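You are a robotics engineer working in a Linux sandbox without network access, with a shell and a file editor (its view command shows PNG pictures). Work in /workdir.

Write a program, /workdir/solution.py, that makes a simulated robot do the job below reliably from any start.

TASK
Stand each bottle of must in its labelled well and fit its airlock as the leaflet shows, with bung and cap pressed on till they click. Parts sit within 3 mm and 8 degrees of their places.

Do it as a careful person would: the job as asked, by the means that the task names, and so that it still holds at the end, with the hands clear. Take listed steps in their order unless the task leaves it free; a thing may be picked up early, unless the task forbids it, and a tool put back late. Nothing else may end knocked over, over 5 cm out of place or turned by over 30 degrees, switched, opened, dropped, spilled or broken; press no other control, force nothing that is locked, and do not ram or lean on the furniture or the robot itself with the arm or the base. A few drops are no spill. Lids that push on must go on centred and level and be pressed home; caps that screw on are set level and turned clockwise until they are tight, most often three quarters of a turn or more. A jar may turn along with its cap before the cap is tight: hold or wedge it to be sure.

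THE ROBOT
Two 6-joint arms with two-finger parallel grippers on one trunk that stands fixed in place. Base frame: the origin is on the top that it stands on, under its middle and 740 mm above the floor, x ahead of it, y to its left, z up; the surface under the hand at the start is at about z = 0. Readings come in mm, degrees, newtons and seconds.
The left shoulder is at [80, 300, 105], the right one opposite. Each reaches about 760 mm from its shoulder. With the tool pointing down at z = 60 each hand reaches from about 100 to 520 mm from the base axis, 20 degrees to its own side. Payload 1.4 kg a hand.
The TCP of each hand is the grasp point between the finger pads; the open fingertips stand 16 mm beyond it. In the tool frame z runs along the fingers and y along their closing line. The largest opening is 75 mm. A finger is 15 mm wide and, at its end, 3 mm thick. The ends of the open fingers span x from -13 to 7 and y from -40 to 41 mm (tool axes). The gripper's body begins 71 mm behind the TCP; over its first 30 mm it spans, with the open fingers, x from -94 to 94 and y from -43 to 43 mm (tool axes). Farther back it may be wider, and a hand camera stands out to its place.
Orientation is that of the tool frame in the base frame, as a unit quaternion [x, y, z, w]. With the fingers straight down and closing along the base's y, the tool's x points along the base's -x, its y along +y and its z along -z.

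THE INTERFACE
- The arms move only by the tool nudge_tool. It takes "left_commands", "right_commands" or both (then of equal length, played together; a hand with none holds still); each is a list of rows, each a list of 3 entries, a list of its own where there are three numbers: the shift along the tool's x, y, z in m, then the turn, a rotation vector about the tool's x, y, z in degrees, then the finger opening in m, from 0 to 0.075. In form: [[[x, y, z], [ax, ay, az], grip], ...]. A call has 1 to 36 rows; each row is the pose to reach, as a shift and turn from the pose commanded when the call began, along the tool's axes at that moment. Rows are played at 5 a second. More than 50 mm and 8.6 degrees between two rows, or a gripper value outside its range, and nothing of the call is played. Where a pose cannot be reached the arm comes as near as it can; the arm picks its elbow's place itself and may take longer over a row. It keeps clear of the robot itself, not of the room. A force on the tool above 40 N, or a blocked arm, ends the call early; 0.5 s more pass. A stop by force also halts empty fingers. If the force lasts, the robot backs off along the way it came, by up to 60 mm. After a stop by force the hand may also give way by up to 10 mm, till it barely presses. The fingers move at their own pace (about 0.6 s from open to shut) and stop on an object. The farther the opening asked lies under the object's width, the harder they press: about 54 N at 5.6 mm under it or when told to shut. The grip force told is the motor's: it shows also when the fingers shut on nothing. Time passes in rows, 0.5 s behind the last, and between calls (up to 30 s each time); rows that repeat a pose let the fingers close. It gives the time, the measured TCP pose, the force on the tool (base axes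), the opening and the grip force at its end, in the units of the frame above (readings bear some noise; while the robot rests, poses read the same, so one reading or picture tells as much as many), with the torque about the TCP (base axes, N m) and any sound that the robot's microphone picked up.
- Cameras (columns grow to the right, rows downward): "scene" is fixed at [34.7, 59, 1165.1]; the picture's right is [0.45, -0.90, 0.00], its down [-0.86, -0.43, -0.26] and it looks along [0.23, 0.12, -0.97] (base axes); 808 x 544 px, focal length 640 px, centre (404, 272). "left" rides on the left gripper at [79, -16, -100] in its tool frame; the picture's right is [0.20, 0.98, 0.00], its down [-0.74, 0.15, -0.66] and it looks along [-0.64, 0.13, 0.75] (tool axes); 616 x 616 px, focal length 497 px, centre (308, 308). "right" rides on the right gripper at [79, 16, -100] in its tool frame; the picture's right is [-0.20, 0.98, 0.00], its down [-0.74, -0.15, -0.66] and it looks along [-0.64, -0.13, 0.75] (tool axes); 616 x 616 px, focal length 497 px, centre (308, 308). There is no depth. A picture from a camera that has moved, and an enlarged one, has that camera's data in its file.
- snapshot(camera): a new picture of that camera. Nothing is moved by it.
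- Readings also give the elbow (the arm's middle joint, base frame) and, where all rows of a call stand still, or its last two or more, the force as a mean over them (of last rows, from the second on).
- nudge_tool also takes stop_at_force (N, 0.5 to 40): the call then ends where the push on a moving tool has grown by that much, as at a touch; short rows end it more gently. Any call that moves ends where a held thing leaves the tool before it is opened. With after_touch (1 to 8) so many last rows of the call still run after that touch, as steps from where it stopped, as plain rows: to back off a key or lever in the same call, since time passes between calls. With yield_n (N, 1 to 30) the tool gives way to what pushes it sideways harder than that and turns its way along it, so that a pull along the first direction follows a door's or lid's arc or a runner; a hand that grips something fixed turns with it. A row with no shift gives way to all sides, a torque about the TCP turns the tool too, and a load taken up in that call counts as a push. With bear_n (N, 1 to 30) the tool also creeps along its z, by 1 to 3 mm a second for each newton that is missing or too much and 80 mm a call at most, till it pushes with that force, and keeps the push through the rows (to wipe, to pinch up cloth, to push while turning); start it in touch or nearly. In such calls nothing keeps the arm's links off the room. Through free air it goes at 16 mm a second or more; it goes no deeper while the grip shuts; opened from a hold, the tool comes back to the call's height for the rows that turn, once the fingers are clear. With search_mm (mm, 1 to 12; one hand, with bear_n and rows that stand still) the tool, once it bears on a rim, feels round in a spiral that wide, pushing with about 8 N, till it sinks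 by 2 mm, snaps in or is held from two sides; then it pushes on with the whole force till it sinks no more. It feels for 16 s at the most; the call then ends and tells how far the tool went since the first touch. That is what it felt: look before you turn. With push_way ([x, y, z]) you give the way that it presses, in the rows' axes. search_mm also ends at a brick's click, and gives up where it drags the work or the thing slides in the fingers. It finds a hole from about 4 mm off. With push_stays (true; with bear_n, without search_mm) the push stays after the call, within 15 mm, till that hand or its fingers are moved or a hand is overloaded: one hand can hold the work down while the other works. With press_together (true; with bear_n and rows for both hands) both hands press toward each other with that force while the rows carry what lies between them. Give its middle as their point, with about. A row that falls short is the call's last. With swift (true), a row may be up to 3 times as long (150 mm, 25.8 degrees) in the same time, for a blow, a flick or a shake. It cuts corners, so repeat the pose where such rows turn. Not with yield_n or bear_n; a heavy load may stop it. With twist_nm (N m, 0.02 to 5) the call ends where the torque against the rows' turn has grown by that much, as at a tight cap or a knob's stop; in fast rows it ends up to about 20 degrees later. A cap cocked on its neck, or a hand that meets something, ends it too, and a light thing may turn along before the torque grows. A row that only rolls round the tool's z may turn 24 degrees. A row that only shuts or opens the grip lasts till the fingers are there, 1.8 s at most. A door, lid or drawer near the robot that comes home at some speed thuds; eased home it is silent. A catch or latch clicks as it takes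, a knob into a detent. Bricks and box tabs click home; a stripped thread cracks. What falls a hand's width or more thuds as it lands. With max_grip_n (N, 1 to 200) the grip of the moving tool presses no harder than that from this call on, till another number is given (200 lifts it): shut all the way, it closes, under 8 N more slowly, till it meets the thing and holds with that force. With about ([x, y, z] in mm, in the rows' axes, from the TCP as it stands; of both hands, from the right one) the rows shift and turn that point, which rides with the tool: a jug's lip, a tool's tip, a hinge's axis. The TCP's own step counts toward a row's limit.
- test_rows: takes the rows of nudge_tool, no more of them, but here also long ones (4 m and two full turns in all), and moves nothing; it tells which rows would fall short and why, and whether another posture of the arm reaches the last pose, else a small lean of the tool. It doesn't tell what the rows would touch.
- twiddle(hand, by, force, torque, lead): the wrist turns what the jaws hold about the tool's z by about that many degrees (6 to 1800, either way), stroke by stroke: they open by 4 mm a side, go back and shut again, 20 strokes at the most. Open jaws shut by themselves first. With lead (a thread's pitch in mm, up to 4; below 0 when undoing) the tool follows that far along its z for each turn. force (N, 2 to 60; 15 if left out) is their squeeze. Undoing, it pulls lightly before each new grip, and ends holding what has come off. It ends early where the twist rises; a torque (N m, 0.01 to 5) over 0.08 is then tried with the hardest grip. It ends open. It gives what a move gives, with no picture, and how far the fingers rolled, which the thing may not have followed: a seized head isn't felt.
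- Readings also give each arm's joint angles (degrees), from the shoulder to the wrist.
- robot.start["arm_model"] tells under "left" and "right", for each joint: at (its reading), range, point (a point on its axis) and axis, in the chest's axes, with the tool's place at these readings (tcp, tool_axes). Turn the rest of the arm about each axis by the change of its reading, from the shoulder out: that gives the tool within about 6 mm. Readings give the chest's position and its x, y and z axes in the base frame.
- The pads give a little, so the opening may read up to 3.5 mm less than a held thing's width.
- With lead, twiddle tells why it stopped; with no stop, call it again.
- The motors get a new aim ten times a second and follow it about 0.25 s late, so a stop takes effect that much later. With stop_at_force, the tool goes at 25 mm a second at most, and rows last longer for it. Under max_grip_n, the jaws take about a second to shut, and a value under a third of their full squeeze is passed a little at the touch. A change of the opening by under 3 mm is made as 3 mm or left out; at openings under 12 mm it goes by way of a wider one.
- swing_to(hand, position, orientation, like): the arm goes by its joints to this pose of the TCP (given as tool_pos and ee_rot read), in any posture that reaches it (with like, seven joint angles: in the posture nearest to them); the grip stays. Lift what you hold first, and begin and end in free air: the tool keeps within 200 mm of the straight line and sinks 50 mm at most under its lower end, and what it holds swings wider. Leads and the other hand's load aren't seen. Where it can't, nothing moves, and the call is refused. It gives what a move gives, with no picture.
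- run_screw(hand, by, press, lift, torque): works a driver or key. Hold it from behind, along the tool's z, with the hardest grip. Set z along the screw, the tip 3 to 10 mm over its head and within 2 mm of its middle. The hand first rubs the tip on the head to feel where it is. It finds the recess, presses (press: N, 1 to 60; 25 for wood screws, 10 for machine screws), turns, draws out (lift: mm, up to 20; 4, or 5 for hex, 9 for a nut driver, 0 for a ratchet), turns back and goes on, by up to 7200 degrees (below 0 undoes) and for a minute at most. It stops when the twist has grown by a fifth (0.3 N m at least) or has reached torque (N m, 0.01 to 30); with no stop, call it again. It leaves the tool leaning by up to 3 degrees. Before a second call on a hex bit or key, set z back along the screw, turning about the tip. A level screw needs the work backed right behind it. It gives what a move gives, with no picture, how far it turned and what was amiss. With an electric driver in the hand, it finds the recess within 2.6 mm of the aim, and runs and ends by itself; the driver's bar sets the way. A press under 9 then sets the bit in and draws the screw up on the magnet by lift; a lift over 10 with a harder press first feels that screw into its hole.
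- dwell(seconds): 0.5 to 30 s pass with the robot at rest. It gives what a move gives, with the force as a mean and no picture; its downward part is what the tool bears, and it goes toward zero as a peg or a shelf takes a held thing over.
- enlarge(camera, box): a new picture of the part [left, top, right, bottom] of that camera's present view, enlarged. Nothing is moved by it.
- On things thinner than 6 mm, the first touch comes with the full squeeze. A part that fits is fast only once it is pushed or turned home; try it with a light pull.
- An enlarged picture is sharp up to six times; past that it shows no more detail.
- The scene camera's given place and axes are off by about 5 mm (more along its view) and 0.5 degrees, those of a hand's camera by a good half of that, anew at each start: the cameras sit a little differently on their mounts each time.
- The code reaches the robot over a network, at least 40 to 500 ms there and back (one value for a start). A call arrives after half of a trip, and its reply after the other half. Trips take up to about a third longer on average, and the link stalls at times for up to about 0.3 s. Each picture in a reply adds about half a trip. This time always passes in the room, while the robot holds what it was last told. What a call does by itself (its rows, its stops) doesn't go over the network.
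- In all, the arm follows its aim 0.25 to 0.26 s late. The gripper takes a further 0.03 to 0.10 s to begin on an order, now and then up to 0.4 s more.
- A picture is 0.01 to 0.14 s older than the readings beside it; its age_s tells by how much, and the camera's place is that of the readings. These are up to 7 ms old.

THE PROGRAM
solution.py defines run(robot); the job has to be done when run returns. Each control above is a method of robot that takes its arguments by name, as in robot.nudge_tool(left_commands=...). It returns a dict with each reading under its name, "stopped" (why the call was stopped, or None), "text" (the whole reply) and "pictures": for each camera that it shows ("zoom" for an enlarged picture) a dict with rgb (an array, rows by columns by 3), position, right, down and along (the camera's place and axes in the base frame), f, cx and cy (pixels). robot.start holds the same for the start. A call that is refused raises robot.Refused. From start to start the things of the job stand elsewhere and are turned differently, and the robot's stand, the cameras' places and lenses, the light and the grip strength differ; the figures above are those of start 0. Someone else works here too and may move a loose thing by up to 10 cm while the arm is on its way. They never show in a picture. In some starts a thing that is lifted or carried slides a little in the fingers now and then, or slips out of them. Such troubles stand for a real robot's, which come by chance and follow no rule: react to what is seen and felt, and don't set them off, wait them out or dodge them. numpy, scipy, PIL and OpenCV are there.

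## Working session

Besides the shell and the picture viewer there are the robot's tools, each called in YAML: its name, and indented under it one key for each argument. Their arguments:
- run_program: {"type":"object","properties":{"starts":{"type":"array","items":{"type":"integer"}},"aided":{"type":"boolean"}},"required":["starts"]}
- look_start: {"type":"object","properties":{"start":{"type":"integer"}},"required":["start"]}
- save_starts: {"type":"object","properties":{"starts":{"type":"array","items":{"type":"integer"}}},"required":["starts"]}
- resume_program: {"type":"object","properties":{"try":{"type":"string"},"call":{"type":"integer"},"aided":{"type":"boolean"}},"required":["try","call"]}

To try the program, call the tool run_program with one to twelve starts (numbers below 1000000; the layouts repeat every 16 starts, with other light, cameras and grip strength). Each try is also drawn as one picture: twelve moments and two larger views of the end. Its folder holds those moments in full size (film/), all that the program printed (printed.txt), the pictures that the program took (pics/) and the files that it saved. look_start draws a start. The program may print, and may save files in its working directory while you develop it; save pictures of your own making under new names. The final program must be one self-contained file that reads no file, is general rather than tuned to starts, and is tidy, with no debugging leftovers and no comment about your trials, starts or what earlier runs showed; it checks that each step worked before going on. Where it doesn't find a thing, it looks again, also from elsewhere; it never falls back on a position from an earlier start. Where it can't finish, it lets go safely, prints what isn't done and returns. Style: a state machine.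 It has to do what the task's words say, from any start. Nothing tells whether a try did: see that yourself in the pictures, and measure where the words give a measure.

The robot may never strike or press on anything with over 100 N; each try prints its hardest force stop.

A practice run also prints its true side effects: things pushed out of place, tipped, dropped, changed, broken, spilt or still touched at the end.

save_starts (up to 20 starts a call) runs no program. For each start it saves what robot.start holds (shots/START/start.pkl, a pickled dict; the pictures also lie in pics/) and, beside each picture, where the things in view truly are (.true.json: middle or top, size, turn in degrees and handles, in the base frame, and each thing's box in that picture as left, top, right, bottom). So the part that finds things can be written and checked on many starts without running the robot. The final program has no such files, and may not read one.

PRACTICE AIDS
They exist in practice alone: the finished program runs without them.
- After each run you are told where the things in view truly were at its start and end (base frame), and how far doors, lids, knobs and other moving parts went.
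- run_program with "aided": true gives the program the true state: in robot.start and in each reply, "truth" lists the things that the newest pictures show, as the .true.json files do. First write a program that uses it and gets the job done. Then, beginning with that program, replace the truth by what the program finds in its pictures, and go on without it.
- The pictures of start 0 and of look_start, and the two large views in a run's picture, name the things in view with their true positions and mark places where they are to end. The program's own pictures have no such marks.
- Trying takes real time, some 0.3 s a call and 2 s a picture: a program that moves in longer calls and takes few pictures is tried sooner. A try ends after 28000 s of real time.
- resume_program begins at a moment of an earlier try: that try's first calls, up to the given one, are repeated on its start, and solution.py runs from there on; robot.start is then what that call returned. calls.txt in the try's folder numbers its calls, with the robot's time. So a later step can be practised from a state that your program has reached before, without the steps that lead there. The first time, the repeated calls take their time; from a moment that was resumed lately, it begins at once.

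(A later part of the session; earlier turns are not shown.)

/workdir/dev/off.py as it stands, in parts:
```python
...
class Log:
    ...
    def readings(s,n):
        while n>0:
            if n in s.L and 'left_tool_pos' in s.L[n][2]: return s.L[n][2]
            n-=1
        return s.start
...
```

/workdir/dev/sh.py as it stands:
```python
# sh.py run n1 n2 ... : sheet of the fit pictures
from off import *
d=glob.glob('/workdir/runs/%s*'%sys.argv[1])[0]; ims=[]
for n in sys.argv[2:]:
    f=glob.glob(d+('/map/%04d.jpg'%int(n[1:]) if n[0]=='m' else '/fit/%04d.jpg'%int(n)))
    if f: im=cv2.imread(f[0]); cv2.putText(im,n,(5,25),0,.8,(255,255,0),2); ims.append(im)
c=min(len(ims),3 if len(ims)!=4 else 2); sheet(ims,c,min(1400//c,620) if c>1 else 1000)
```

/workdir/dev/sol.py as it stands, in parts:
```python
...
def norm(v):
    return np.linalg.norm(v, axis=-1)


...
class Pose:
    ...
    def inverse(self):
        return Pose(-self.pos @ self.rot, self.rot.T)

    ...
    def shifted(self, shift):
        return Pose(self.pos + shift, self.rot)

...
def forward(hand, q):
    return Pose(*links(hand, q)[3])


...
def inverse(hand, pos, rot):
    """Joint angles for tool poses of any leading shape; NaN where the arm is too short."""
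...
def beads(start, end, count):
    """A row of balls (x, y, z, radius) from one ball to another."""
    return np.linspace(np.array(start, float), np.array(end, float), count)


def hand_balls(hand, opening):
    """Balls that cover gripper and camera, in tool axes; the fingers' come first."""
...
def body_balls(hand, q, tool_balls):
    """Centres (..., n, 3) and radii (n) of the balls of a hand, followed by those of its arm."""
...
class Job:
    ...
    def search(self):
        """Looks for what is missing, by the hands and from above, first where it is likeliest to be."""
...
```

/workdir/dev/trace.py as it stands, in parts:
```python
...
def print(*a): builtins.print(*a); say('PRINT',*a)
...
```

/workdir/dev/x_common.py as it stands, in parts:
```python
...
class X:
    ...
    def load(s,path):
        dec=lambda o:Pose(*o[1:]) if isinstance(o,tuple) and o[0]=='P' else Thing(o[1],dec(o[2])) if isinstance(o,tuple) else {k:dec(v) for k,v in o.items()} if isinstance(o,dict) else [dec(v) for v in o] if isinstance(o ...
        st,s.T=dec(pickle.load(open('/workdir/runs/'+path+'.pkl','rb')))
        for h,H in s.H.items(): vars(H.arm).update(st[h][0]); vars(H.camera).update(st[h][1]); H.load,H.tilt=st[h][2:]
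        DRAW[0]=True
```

View /workdir/v/a.png

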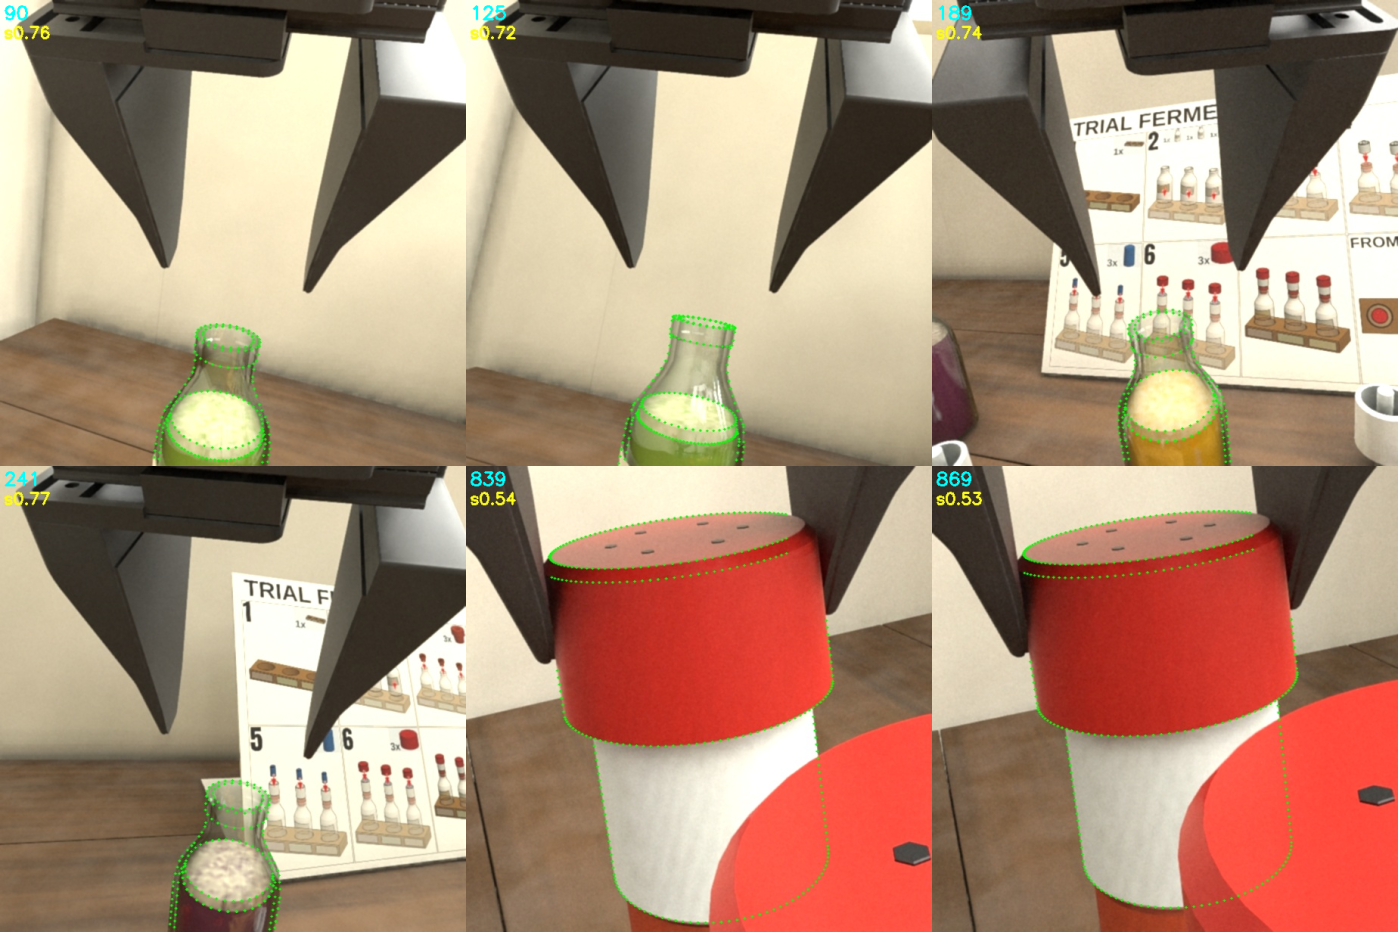

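```bash
cd /workdir; export OMP_NUM_THREADS=1 OPENBLAS_NUM_THREADS=1; cat > dev/q.py <<'E'
from off import *
import re,collections
out=pickle.load(open('/workdir/runs/036_start0/probe.pkl','rb')); h='left'
free=[];hit=[]
for k,p,t in out:
    if k<2: continue
    m=re.search(r'\(row (\d+): ([^;]*); short by ([\d.]+)',t); n=int(m.group(1))-1 if m else None
    free+=list(p[:n][-3:])
    if m and 'body' in m.group(2): hit.append(p[n])
P=forward(h,np.array([81,15.4,106.9,14.7,85.6,-.9]))
for d,l in (([0,-1,0],85),([0,-.7,-.7],25)):
    x=P.shifted(np.array(d)*l); hit.append(inverse(h,x.pos,x.rot))
def gap(q,B):
    c,r=body_balls(h,np.array(q),hand_balls(h,75)); c,r=c[:,:47],r[:47]
    return (norm(c[...,None,:]-B[:,:3])-r[:,None]-B[:,3]).min((-1,-2))
for R,top,w,r2 in ((48,105,0,0),(62,105,60,45),(66,110,60,55),(66,120,70,55),(70,115,70,60),(66,110,80,60)):
    B=np.vstack([np.vstack([beads([60,y,25,R],[60,y,top,R],3),[[60,y-w,10,r2],[60,y+w,10,r2]]]) for y in (300,-300)])
    g=gap(hit,B); print(R,top,w,r2,'hit gaps',np.sort(g)[::-1][:8].round(),np.median(g).round(),g[-2:].round(),'free',np.percentile(gap(free,B),[5,25,50]).round())
    for i in np.argsort(-g)[:3*(R==70)]: print('     ',hit[i].round(),forward(h,hit[i]).pos.round())
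E
python3 dev/q.py; awk '{n=substr($1,2)+0} n>=10 && n<=140' runs/034_start50/dev.txt | grep -E "map|STATE|fit" | cut -c1-420 | head -40
```

```text
48 105 0 0 hit gaps [50. 48. 39. 37. 30. 29. 25. 23.] 10.0 [-9. 50.] free [ 3. 11. 19.]
62 105 60 45 hit gaps [25. 21. 18. 16. 12.  9.  9.  7.] -5.0 [-23.  21.] free [-11.  -3.   5.]
66 110 60 55 hit gaps [17. 11.  8.  8.  2.  1.  1.  0.] -11.0 [-28.  11.] free [-17. -10.  -2.]
66 120 70 55 hit gaps [ 7.  4.  3.  0. -1. -2. -2. -3.] -14.0 [-30.   4.] free [-24. -13.  -6.]
70 115 70 60 hit gaps [ 8.  0. -1. -2. -6. -6. -6. -6.] -16.0 [-33.  -1.] free [-26. -16.  -8.]
      [  4. -22. 133.  77.  71.  -6.] [153. 245.  94.]
      [-40.  -4. 134.  76. 105.  12.] [103. 381.  64.]
      [ 81.  20. 105.  12.  86.  -1.] [ 120. -174.   56.]
66 110 80 60 hit gaps [17.  1.  0. -0. -0. -0. -1. -2.] -12.0 [-28.  -8.] free [-19. -11.  -3.]
[10] STATE survey t=16
[15]   map + holder(272,133)0.95 leaflet(672,83)0.78 rack(499,-132)0.78 plum(399,79)0.35 grape(495,277)0.64 bung(398,280)0.82 bung(99,132)0.76 cup(117,-186)0.93 cup(494,-103)0.84 cup(414,-284)0.79 bell(378,192)0.79 bell(187,-216)0.71 bell(359,-96)0.68 cap(205,-350)0.71 cap(215,-60)0.69 -  missing ['quince', 'bung', 'cap']
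[22]   map + bung(293,359)0.84 -  missing ['quince', 'cap']
[22] STATE explore t=28
[65] STATE calibrate t=110
[65]     fit HOLDER s0.99 v0.91 at [285.3 133.9  38.6] lean [ 1.3 -0.3] moved 0.8 1.3
[65]     fit HOLDER s0.00 v0.00 at [285.  134.2  38. ] lean [0. 0.] moved 0.0 0.0
[65]     fit HOLDER s1.00 v0.74 at [284.9 134.5  37.8] lean [-0.  -0.4] moved 0.4 0.4
[65]     fit HOLDER s0.00 v0.00 at [285.  134.2  38. ] lean [0. 0.] moved 0.0 0.0
[65]     fit HOLDER s0.00 v0.00 at [285.  134.2  38. ] lean [0. 0.] moved 0.0 0.0
[65]     fit HOLDER s1.00 v0.59 at [284.8 134.8  37.1] lean [0.4 0.3] moved 1.1 0.5
[65]     fit HOLDER s1.00 v0.14 at [286.8 133.2  34.4] lean [1.  0.4] moved 4.1 1.1
[65]     fit HOLDER s0.95 v0.34 at [284.3 132.3  35.6] lean [-0.1  0.8] moved 3.1 0.8
[65]     fit HOLDER s0.96 v0.60 at [283.2 132.1  36.8] lean [0.5 1.4] moved 3.0 1.5
[65]     fit HOLDER s0.00 v0.00 at [285.  134.2  38. ] lean [0. 0.] moved 0.0 0.0
[65]     fit HOLDER s0.96 v1.00 at [284.5 133.9  40.5] lean [ 1.4 -0.1] moved 2.5 1.4
[65]     fit HOLDER s0.98 v1.00 at [284.5 133.9  40.4] lean [ 1.4 -0.1] moved 2.5 1.4
[67] STATE choose t=139
[72]   map + holder(284,134)0.97 leaflet(696,83)0.81 rack(513,-132)0.77 plum(412,80)0.65 grape(509,277)0.66 bung(411,282)0.94 bung(111,132)0.93 bung(305,360)0.90 cup(130,-186)0.91 cup(428,-283)0.87 cup(508,-102)0.86 cup(521,-117)0.59 bell(373,-96)0.95 bell(200,-216)0.95 bell(391,193)0.95 cap(228,-59)0.95 cap(396,-387)0.95 cap(217,-350)0.75 - holder(272,133) leaflet(672,83) rack(499,-132) plum(399,79) grape(495,277) b
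[72] STATE search t=139
[76]   map + cap(401,-404)0.95 -  missing ['quince']
[80]   map +  -  missing ['quince']
[86]   map + quince(285,514)0.19 -  missing ['quince']
[90]   map +  -  missing ['quince']
[94]   map +  -  missing ['quince']
[98]   map +  -  missing ['quince']
[101]   map +  -  missing ['quince']
[107]   map +  -  missing ['quince']
[112]   map + grape(512,293)0.84 - grape(509,277) missing ['quince']
[117]   map + cup(513,-122)0.84 - cup(508,-102) cup(521,-117) missing ['quince']
[122]   map + bung(298,377)0.87 -  missing ['quince']
[127]   map + grape(507,281)0.84 - grape(512,293) missing ['quince']
[133]   map + cup(508,-102)0.86 -  missing []
[133] STATE choose t=264
[138]   map +  -  missing []
[138] STATE read_wells t=264
```

```bash
cd /workdir; export OMP_NUM_THREADS=1 OPENBLAS_NUM_THREADS=1; python3 dev/sh.py 034_start50 m76 m86 m90 m94 m112 m117 m122 m127 m133; cat > dev/q.py <<'E'
from off import *
L=Log('034_start50')
for n in (76,86,90,94,112,117,122,127,133):
    h=L.L[n][1]['camera']; print(n,h,h!='scene' and L.readings(n)[h+'_joint angles'])
E
python3 dev/q.py
```

```text
76 left [43.2, 14.8, 0.0, 80.8, 66.5, 43.3, 81.0]
86 scene False
90 left [4.8, 1.1, 0.0, 76.0, 78.4, 96.9, 1.0]
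94 left [-2.5, -0.5, 0.0, 86.7, 70.4, 85.3, 12.4]
112 right [39.6, 30.5, 0.0, 47.2, 74.2, 75.6, 53.5]
117 left [17.7, 9.6, 0.0, 74.0, 77.5, 75.4, -72.6]
122 right [41.5, 17.2, 0.0, 66.7, 76.1, 85.7, -74.2]
127 left [17.1, 16.8, 0.0, 58.1, 81.3, 92.5, 14.5]
133 scene False
```

View /workdir/v/a.png

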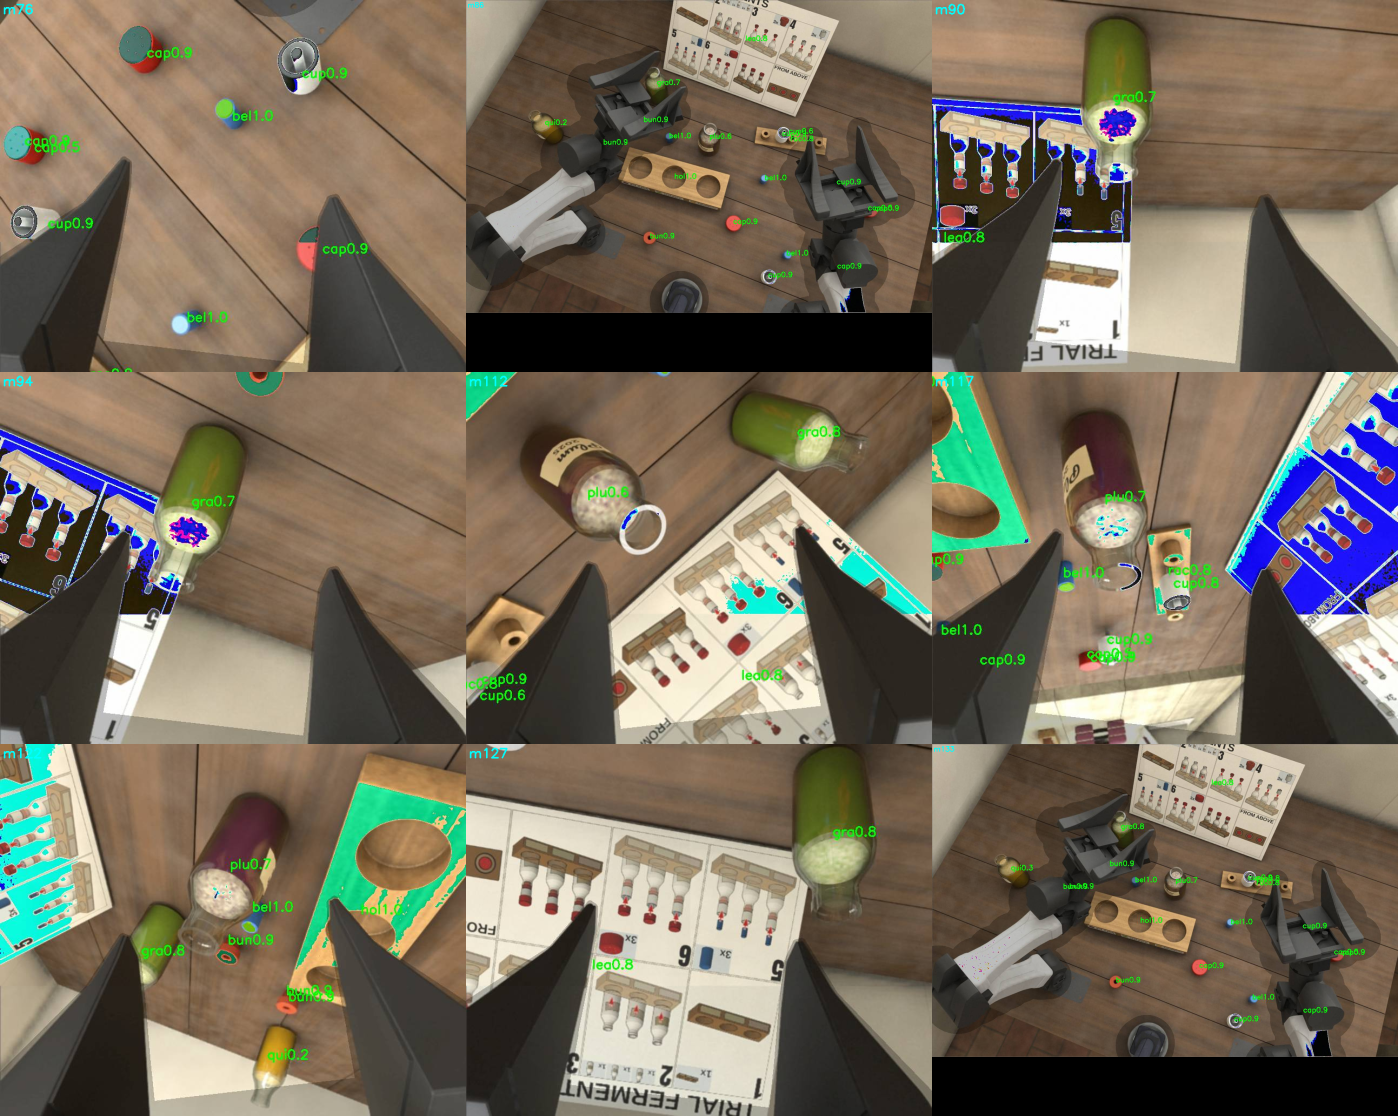

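```bash
cd /workdir && wc -l src/*.py && cat src/10_base.py src/20_kin.py src/30_arm.py
```

```text
   120 src/10_base.py
   128 src/20_kin.py
   216 src/30_arm.py
   242 src/40_shapes.py
   377 src/50_vision.py
   205 src/60_cameras.py
   178 src/70_plan.py
    94 src/75_grasp.py
   227 src/77_world.py
   160 src/78_choose.py
   322 src/80_hand.py
   353 src/90_job.py
  2622 total
"""Stand three bottles of must in their labelled wells and fit their airlocks.

The scene camera gives a rough map of the table. Every grasp and every fit is then steered by the
hand's own camera, which finds the outlines of the known parts. Lengths are in mm; angles are in
degrees unless a helper says otherwise.
"""
import itertools
from contextlib import contextmanager
from dataclasses import dataclass, field, replace

import cv2
import numpy as np
from scipy.ndimage import grey_dilation
from scipy.optimize import least_squares
from scipy.sparse.csgraph import dijkstra
from scipy.spatial.transform import Rotation

UP = np.array([0.0, 0.0, 1.0])


# ---------------------------------------------------------------------------------------------
# Geometry
# ---------------------------------------------------------------------------------------------

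def norm(v):
    return np.linalg.norm(v, axis=-1)


def unit(v):
    v = np.asarray(v, float)
    return v / np.maximum(norm(v), 1e-12)[..., None]


def wrap(angle):
    return (angle + 180.0) % 360.0 - 180.0


def heading(v):
    return np.degrees(np.arctan2(v[1], v[0]))


def level(azimuth):
    """The horizontal unit vector with this heading."""
    return np.array([np.cos(np.radians(azimuth)), np.sin(np.radians(azimuth)), 0.0 * azimuth])


def angle_between(a, b):
    return np.degrees(np.arccos(np.clip(unit(a) @ unit(b), -1.0, 1.0)))


def about(axis, angle):
    """Rotation matrices about the coordinate axis 0, 1 or 2, for one angle or an array of them."""
    c, s = np.cos(np.radians(angle)), np.sin(np.radians(angle))
    i, j = (axis + 1) % 3, (axis + 2) % 3
    rot = np.zeros(np.shape(angle) + (3, 3))
    rot[..., axis, axis] = 1.0
    rot[..., i, i], rot[..., i, j], rot[..., j, i], rot[..., j, j] = c, -s, s, c
    return rot


def turn(vector):
    return Rotation.from_rotvec(vector, degrees=True).as_matrix()


def turn_vector(rot):
    return Rotation.from_matrix(rot).as_rotvec(degrees=True)


def aligning(a, b):
    """The least rotation that takes the direction a to b."""
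    axis = np.cross(unit(a), unit(b))
    if norm(axis) < 1e-9:
        axis = np.cross(a, [0.6, 0.8, 0.0])
    return turn(unit(axis) * angle_between(a, b))


@dataclass
class Pose:
    pos: np.ndarray
    rot: np.ndarray = field(default_factory=lambda: np.eye(3))

    @property
    def axis(self):
        return self.rot[:, 2]

    def apply(self, points):
        return np.asarray(points, float) @ self.rot.T + self.pos

    def local(self, points):
        return (np.asarray(points, float) - self.pos) @ self.rot

    def along(self, distance):
        return self.pos + distance * self.axis

    def inverse(self):
        return Pose(-self.pos @ self.rot, self.rot.T)

    def __matmul__(self, other):
        return Pose(self.apply(other.pos), self.rot @ other.rot)

    def shifted(self, shift):
        return Pose(self.pos + shift, self.rot)

    def turned(self, rot, centre):
        return Pose(centre + rot @ (self.pos - centre), rot @ self.rot)

    def towards(self, other, share):
        return Pose(self.pos + share * (other.pos - self.pos),
                    turn(share * turn_vector(other.rot @ self.rot.T)) @ self.rot)

    def apart(self, other):
        """Distance and angle to another pose."""
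        return norm(other.pos - self.pos), norm(turn_vector(other.rot @ self.rot.T))


def tool_rot(azimuth, tilt):
    """Fingers leaning by tilt from straight down towards azimuth, their closing line level."""
    return about(2, azimuth) @ about(1, 180.0 - np.asarray(tilt, float))


# ---------------------------------------------------------------------------------------------
# The robot's kinematics and shape
# ---------------------------------------------------------------------------------------------

SIDE = {"left": 1.0, "right": -1.0}
OTHER = {"left": "right", "right": "left"}
LIMITS = np.array([[-148, 173], [-88, 118], [2, 175], [-88, 88], [2, 178], [-118, 118]], float)
SHOULDER_OUT, UPPER_ARM, WRIST = 20.0, 264.0, 74.1
FOREARM = np.array([-60.0, 0.0, 245.0])
HAND = np.array([44.0, 0.0, 166.2])
FINGERTIP = np.array([7.0, 0.0, 16.0])
WIDE_OPEN = 75.0
TAUGHT = np.array([0.0, 25.0, 75.0, 80.0, 90.0, 0.0])


def arm_root(hand):
    return np.array([60.0, 300.0 * SIDE[hand], 105.0])


def links(hand, q):
    """Origins and axes of upper arm, forearm, wrist and tool, for joint angles of shape (..., 6)."""
    q, side = np.asarray(q, float), SIDE[hand]
    trunk = about(2, -side * q[..., 0])
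    upper = trunk @ about(1, q[..., 1])
    fore = upper @ about(1, q[..., 2])
    wrist = fore @ about(1, q[..., 3])
    tool = wrist @ about(0, -side * (q[..., 4] - 90.0)) @ about(2, -side * q[..., 5])
    shoulder = arm_root(hand) + SHOULDER_OUT * trunk[..., 0]
    elbow = shoulder + UPPER_ARM * upper[..., 2]
    pivot = elbow + fore @ FOREARM
    tcp = pivot + WRIST * wrist[..., 2] + tool @ HAND
    return (shoulder, upper), (elbow, fore), (pivot, wrist), (tcp, tool)


def forward(hand, q):
    return Pose(*links(hand, q)[3])


def drift(hand, zero):
    """How far joints that lie zero beyond their readings would put the tool off in the posture in which
    its place was taught. The readings make up for this much."""
    return forward(hand, TAUGHT + zero).pos - forward(hand, TAUGHT).pos


def correction(hand, q, zero, bend=0.0):
    """What takes the tool from where it is read to where it is, at the readings q."""
    return forward(hand, q + zero + bend).shifted(-drift(hand, zero)) @ forward(hand, q).inverse()


def inverse(hand, pos, rot):
    """Joint angles for tool poses of any leading shape; NaN where the arm is too short."""
    side = SIDE[hand]
    reach = pos - rot @ HAND - arm_root(hand)
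    yaw = np.degrees(np.arctan2(reach[..., 1], reach[..., 0]))
    flat = about(2, -yaw) @ rot
    pitch = np.degrees(np.arctan2(flat[..., 0, 2], flat[..., 2, 2])) % 360.0
    rest = about(1, -pitch) @ flat
    out = norm(reach[..., :2]) - SHOULDER_OUT - WRIST * np.sin(np.radians(pitch))
    high = reach[..., 2] - WRIST * np.cos(np.radians(pitch))
    fore = norm(FOREARM)
    cosine = (out ** 2 + high ** 2 - UPPER_ARM ** 2 - fore ** 2) / (2 * UPPER_ARM * fore)
    bend = np.arccos(np.where(abs(cosine) <= 1, cosine, np.nan))
    shoulder = np.degrees(np.arctan2(out, high)
                          - np.arctan2(fore * np.sin(bend), UPPER_ARM + fore * np.cos(bend)))
    elbow = np.degrees(bend + np.arctan2(-FOREARM[0], FOREARM[2]))
    return np.stack([-side * yaw, shoulder, elbow, pitch - shoulder - elbow,
                     90.0 - side * np.degrees(np.arctan2(-rest[..., 1, 2], rest[..., 2, 2])),
                     -side * np.degrees(np.arctan2(-rest[..., 0, 1], rest[..., 0, 0]))], -1)


def joint_room(q):
    """Degrees left to the nearest joint limit; a nearly straight elbow counts as a limit."""
    room = np.minimum(q - LIMITS[:, 0], LIMITS[:, 1] - q).min(-1)
    return np.nan_to_num(np.minimum(room, (q[..., 2] - 26.0) / 2), nan=-99.0)


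def wrist_offset(hand, q):
    """How far ahead of the arm's first axis its wrist lies; the arm is hard to steer near zero."""
    pivot, wrist = links(hand, q)[2]
    ahead = about(2, -SIDE[hand] * q[..., 0])[..., 0]
    return ((pivot + WRIST * wrist[..., 2] - arm_root(hand)) * ahead).sum(-1)


def jacobian(hand, q):
    """Shift (mm) and turn (degrees) of the tool for one degree of each joint."""
    here = forward(hand, q)
    pos, rot = links(hand, q + 0.01 * np.eye(6))[3]
    return np.hstack([pos - here.pos, turn_vector(rot @ here.rot.T)]).T / 0.01


def beads(start, end, count):
    """A row of balls (x, y, z, radius) from one ball to another."""
    return np.linspace(np.array(start, float), np.array(end, float), count)


def hand_balls(hand, opening):
    """Balls that cover gripper and camera, in tool axes; the fingers' come first."""
    balls = []
    for sign in (1, -1):
        y = opening / 2
        finger = np.vstack([beads([-1, y + 1.5, 11, 5], [-1, y + 4, -8, 8], 4),
                            beads([-6, y + 8, -20, 11], [-10, y + 22, -54, 19], 3),
                            beads([-17, y + 4, -6, 7], [-48, y + 13, -38, 14], 4),
                            beads([-42, y + 24, -60, 19], [-84, y + 22, -63, 20], 2)])
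        balls.append(finger * [1, sign, 1, 1])
    balls += [beads([x, -36, -80, 20], [x, 36, -80, 20], 4) for x in (-10, -44, -78)]
    side = -16 * SIDE[hand]
    balls += [beads([-44, 0, -110, 33], [-44, 0, -166, 35], 3), [[-80, 0, -102, 22]],
              beads([5, side / 4, -112, 9], [58, side, -108, 9], 4), [[83, side, -105, 20]]]
    return np.vstack(balls)


FINGER_BALLS = 26
ARM_BALLS = (beads([0, 0, 60, 40], [0, 0, 264, 48], 6),
             np.vstack([[[-35, 0, 15, 50], [-72, -26, 0, 36], [-72, 26, 0, 36]],
                        beads([-60, 0, 55, 40], [-60, 0, 245, 42], 6)]),
             np.array([[-38, 0, 74, 38], [-78, 0, 74, 38], [0, 0, 35, 40]], float))


def body_balls(hand, q, tool_balls):
    """Centres (..., n, 3) and radii (n) of the balls of a hand, followed by those of its arm."""
    frames = links(hand, q)
    groups = list(zip((frames[3],) + frames[:3], (tool_balls,) + ARM_BALLS))
    centres = [origin[..., None, :] + balls[:, :3] @ np.swapaxes(axes, -1, -2)
               for (origin, axes), balls in groups]
    return np.concatenate(centres, -2), np.concatenate([balls[:, 3] for _, balls in groups])


# ---------------------------------------------------------------------------------------------
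# Moving the arms
# ---------------------------------------------------------------------------------------------

class Setback(Exception):
    """A step did not work out; the job looks again and takes it up anew."""


class NoWay(Setback):
    """No route was found; nothing has moved."""


class Link:
    """The robot's controls, with the latest readings kept."""

    def __init__(self, robot):
        self.robot = robot
        self.readings = robot.start
        self.clicks = 0

    def call(self, control, **arguments):
        try:
            reply = getattr(self.robot, control)(**arguments)
        except self.robot.Refused as refusal:
            raise Setback(f"{control} was refused: {refusal}") from refusal
        if "left_tool_pos" in reply:
            self.readings = reply
        self.clicks += any(sound in str(reply.get("heard")) for sound in ("snap", "click"))
        return reply

    def picture(self, camera, box=None):
        if box is None:
            return self.call("snapshot", camera=camera)["pictures"][camera]
        return self.call("enlarge", camera=camera, box=[int(b) for b in box])["pictures"]["zoom"]


class Arm:
    """One arm. Its joints lie a constant angle (zero) off their readings. They also stop short of their
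    aim by friction and hang off it under load; both are learnt from the readings and added to the commands."""

    FRICTION = np.array([0.4, 0.8, 0.65, 0.9, 0.55, 0.7])
    SCATTER = np.array([0.1, 0.2, 0.28, 0.15, 0.1, 0.1])
    STIFFNESS = np.array([80.0, 80.0, 80.0, 10.0, 10.0, 10.0]) * 1000 * np.radians(1) ** 2
    ROWS = 36

    def __init__(self, link, hand):
        self.link, self.hand = link, hand
        self.aim = self.read_pose
        self.grip = WIDE_OPEN
        self.zero, self.sag = np.zeros(6), np.zeros(6)
        self.weight, self.lever = 0.0, np.zeros(3)
        self.friction = self.FRICTION.copy()
        self.doubt = np.tile(np.diag([0.5, 0.04]), (6, 1, 1))

    def reading(self, name):
        return self.link.readings[f"{self.hand}_{name}"]

    @property
    def read_pose(self):
        return Pose(np.array(self.reading("tool_pos")), Rotation.from_quat(self.reading("ee_rot")).as_matrix())

    @property
    def read_joints(self):
        coarse = np.delete(self.reading("joint angles"), 2)
        fine = self.solve(self.read_pose)
        return fine if np.all(abs(fine - coarse) < 0.4) else coarse

    @property
    def pose(self):
        return correction(self.hand, self.read_joints, self.zero) @ self.read_pose

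    @property
    def joints(self):
        q = self.solve(self.pose)
        return q if np.isfinite(q).all() else self.read_joints + self.zero

    @property
    def opening(self):
        return self.reading("opening")

    def solve(self, pose):
        return inverse(self.hand, pose.pos, pose.rot)

    def as_read(self, q):
        """The readings that go with true joint angles."""
        return self.solve(forward(self.hand, q).shifted(drift(self.hand, self.zero))) - self.zero

    def slack(self, q):
        return np.minimum(joint_room(q), joint_room(self.as_read(q)))

    def wrist_room(self, q):
        return np.nan_to_num(np.minimum(wrist_offset(self.hand, q), wrist_offset(self.hand, self.as_read(q))))

    def usable(self, q, slack=3.0):
        return (self.slack(q) > slack) & (self.wrist_room(q) > 48)

    def rows(self, start, poses):
        steps = [start.inverse() @ pose for pose in poses]
        return {f"{self.hand}_commands":
                [[(step.pos / 1000).tolist(), turn_vector(step.rot).tolist(), self.grip / 1000] for step in steps]}

    def play(self, poses, **options):
        """Commands the poses in turn; raises if the arm is stopped short of the last."""
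        path, last = [], self.aim
        for pose in poses:
            distance, angle = last.apart(pose)
            count = int(max(distance / 45, angle / 8)) + 1
            path += [last.towards(pose, (k + 1) / count) for k in range(count)]
            last = pose
        for first in range(0, len(path), self.ROWS):
            chunk = path[first:first + self.ROWS]
            reply = self.link.call("nudge_tool", **self.rows(self.aim, chunk), **options)
            self.aim = chunk[-1]
            if reply["stopped"] or "out of reach" in reply["text"]:
                self.aim = self.command(self.joints)
                self.doubt[:, 0, 0] += 2.0
                if "blocked" not in str(reply["stopped"]) or self.read_pose.apart(path[-1])[0] > 20:
                    raise Setback(f"the {self.hand} arm was stopped: {reply['stopped'] or 'out of reach'}")
                return

    def hold(self, rows=3, **options):
        self.play([self.aim] * rows, **options)

    def set_grip(self, opening, **options):
        self.grip = float(np.clip(opening, 0.0, WIDE_OPEN))
        self.hold(2, **options)

    def carry(self, weight):
        """Bears this weight (N) from the next command on."""
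        self.doubt[1:4, 0, 0] += 0.2 * abs(weight - self.weight)
        self.weight = weight

    def give(self, q, force):
        """How far the joints yield to a force on the thing in the hand."""
        slopes = jacobian(self.hand, q)
        moment = np.cross(forward(self.hand, q).rot @ self.lever, force)
        return (force @ slopes[:3] + moment @ np.radians(slopes[3:])) / self.STIFFNESS

    def command(self, q, resistance=0.0):
        """The pose to ask for so that the joints rest at q while the thing in the hand meets a resistance (N)."""
        aim = self.as_read(q) - self.sag - self.give(q, resistance - self.weight * UP)
        if np.isnan(aim).any():
            raise Setback(f"the {self.hand} arm cannot reach there")
        return forward(self.hand, np.clip(aim, *LIMITS.T))

    def follow(self, path, free=True):
        """Takes the joints through the rows of path, each pushed past its friction.
        free: nothing is touched on the way, so that the miss at its end may be learnt from."""
        path = np.asarray(path)
        start = self.joints
        steps = np.diff(np.vstack([start, path]), axis=0)
        ways = np.zeros_like(steps)
        for k, step in enumerate(steps):
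            ways[k] = np.where(abs(step) > 0.02, np.sign(step), ways[k - 1] if k else 0.0)
        ways *= abs(path - start).max(0) > 0.06
        aims = list(path + ways * self.friction)
        aims += [aims[-1]] * 3 + [path[-1]]
        self.play([self.command(q) for q in aims])
        if free:
            self.learn(ways[-1], self.joints - path[-1], abs(steps).sum(0).max())

    def learn(self, ways, miss, travel):
        """A Kalman step on each moved joint's sag and friction."""
        self.doubt += np.diag([0.002 + min(0.02 * travel, 0.5) ** 2, 0.001])
        for j in np.flatnonzero(ways):
            sense = np.array([1.0, -ways[j]])
            gain = self.doubt[j] @ sense / (sense @ self.doubt[j] @ sense + self.SCATTER[j] ** 2)
            change = gain * np.clip(miss[j], -4.0, 4.0)
            self.sag[j] = np.clip(self.sag[j] + change[0], -8.0, 8.0)
            self.friction[j] = np.clip(self.friction[j] + change[1], 0.1, 2.5)
            self.doubt[j] -= np.outer(gain, sense @ self.doubt[j])

    def line(self, goal, step=12.0):
        """Joint rows for a straight move of the tool that eases in and out."""
        here = self.pose
        distance, angle = here.apart(goal)
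        count = int(1.3 * max(distance / step, 4 * angle / step)) + 1
        shares = 0.5 - 0.5 * np.cos(np.pi * np.arange(1, count + 1) / count)
        path = np.array([self.solve(here.towards(goal, share)) for share in shares])
        if self.slack(path).min() < min(self.slack(self.joints), 0.0) - 3.0:
            raise Setback(f"the {self.hand} arm cannot reach along that line")
        return path

    def glide(self, goal, step=12.0, free=True):
        self.follow(self.line(goal, step), free)

    def trim(self, point, goal, free=True):
        """Brings a point of the tool closer to goal. Each joint that moves adds its own scatter, so as
        few of them move as will do."""
        weights = np.array([1.0, 1.0, 0.35, 0.4, 0.4, 0.2])
        for _ in range(3):
            q, tool = self.joints, self.pose
            slopes = jacobian(self.hand, q)
            slopes[:3] += np.cross(np.radians(slopes[3:]).T, tool.rot @ point).T
            slopes, miss = weights[:, None] * slopes, weights * np.append(goal - tool.apply(point), np.zeros(3))
            best, change = miss @ miss - 0.15, None
            for size in (1, 2, 3):
                for moved in map(list, itertools.combinations(range(5), size)):
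                    step = np.zeros(6)
                    step[moved] = np.linalg.lstsq(slopes[:, moved], miss, rcond=None)[0]
                    left = np.square(slopes @ step - miss).sum() + np.square(slopes[:, moved] * self.SCATTER[moved]).sum() / 2
                    if left < best and self.slack(q + step) > -0.5:
                        best, change = left, step
            if change is None:
                return
            self.follow([q + change], free)

    def bear(self, q, resistance=0.0):
        self.play([self.command(q, resistance)] * 4)

    def stroke(self, q, way, force):
        """One push with this force (N) against a resistance from way, which builds up and eases off again."""
        ramp = list(np.linspace(8.0, force, int((force - 8) / 3.2) + 2))
        self.play([self.command(q, share * way) for share in ramp + [force] * 4 + ramp[::-1] + ramp[:1]])
```

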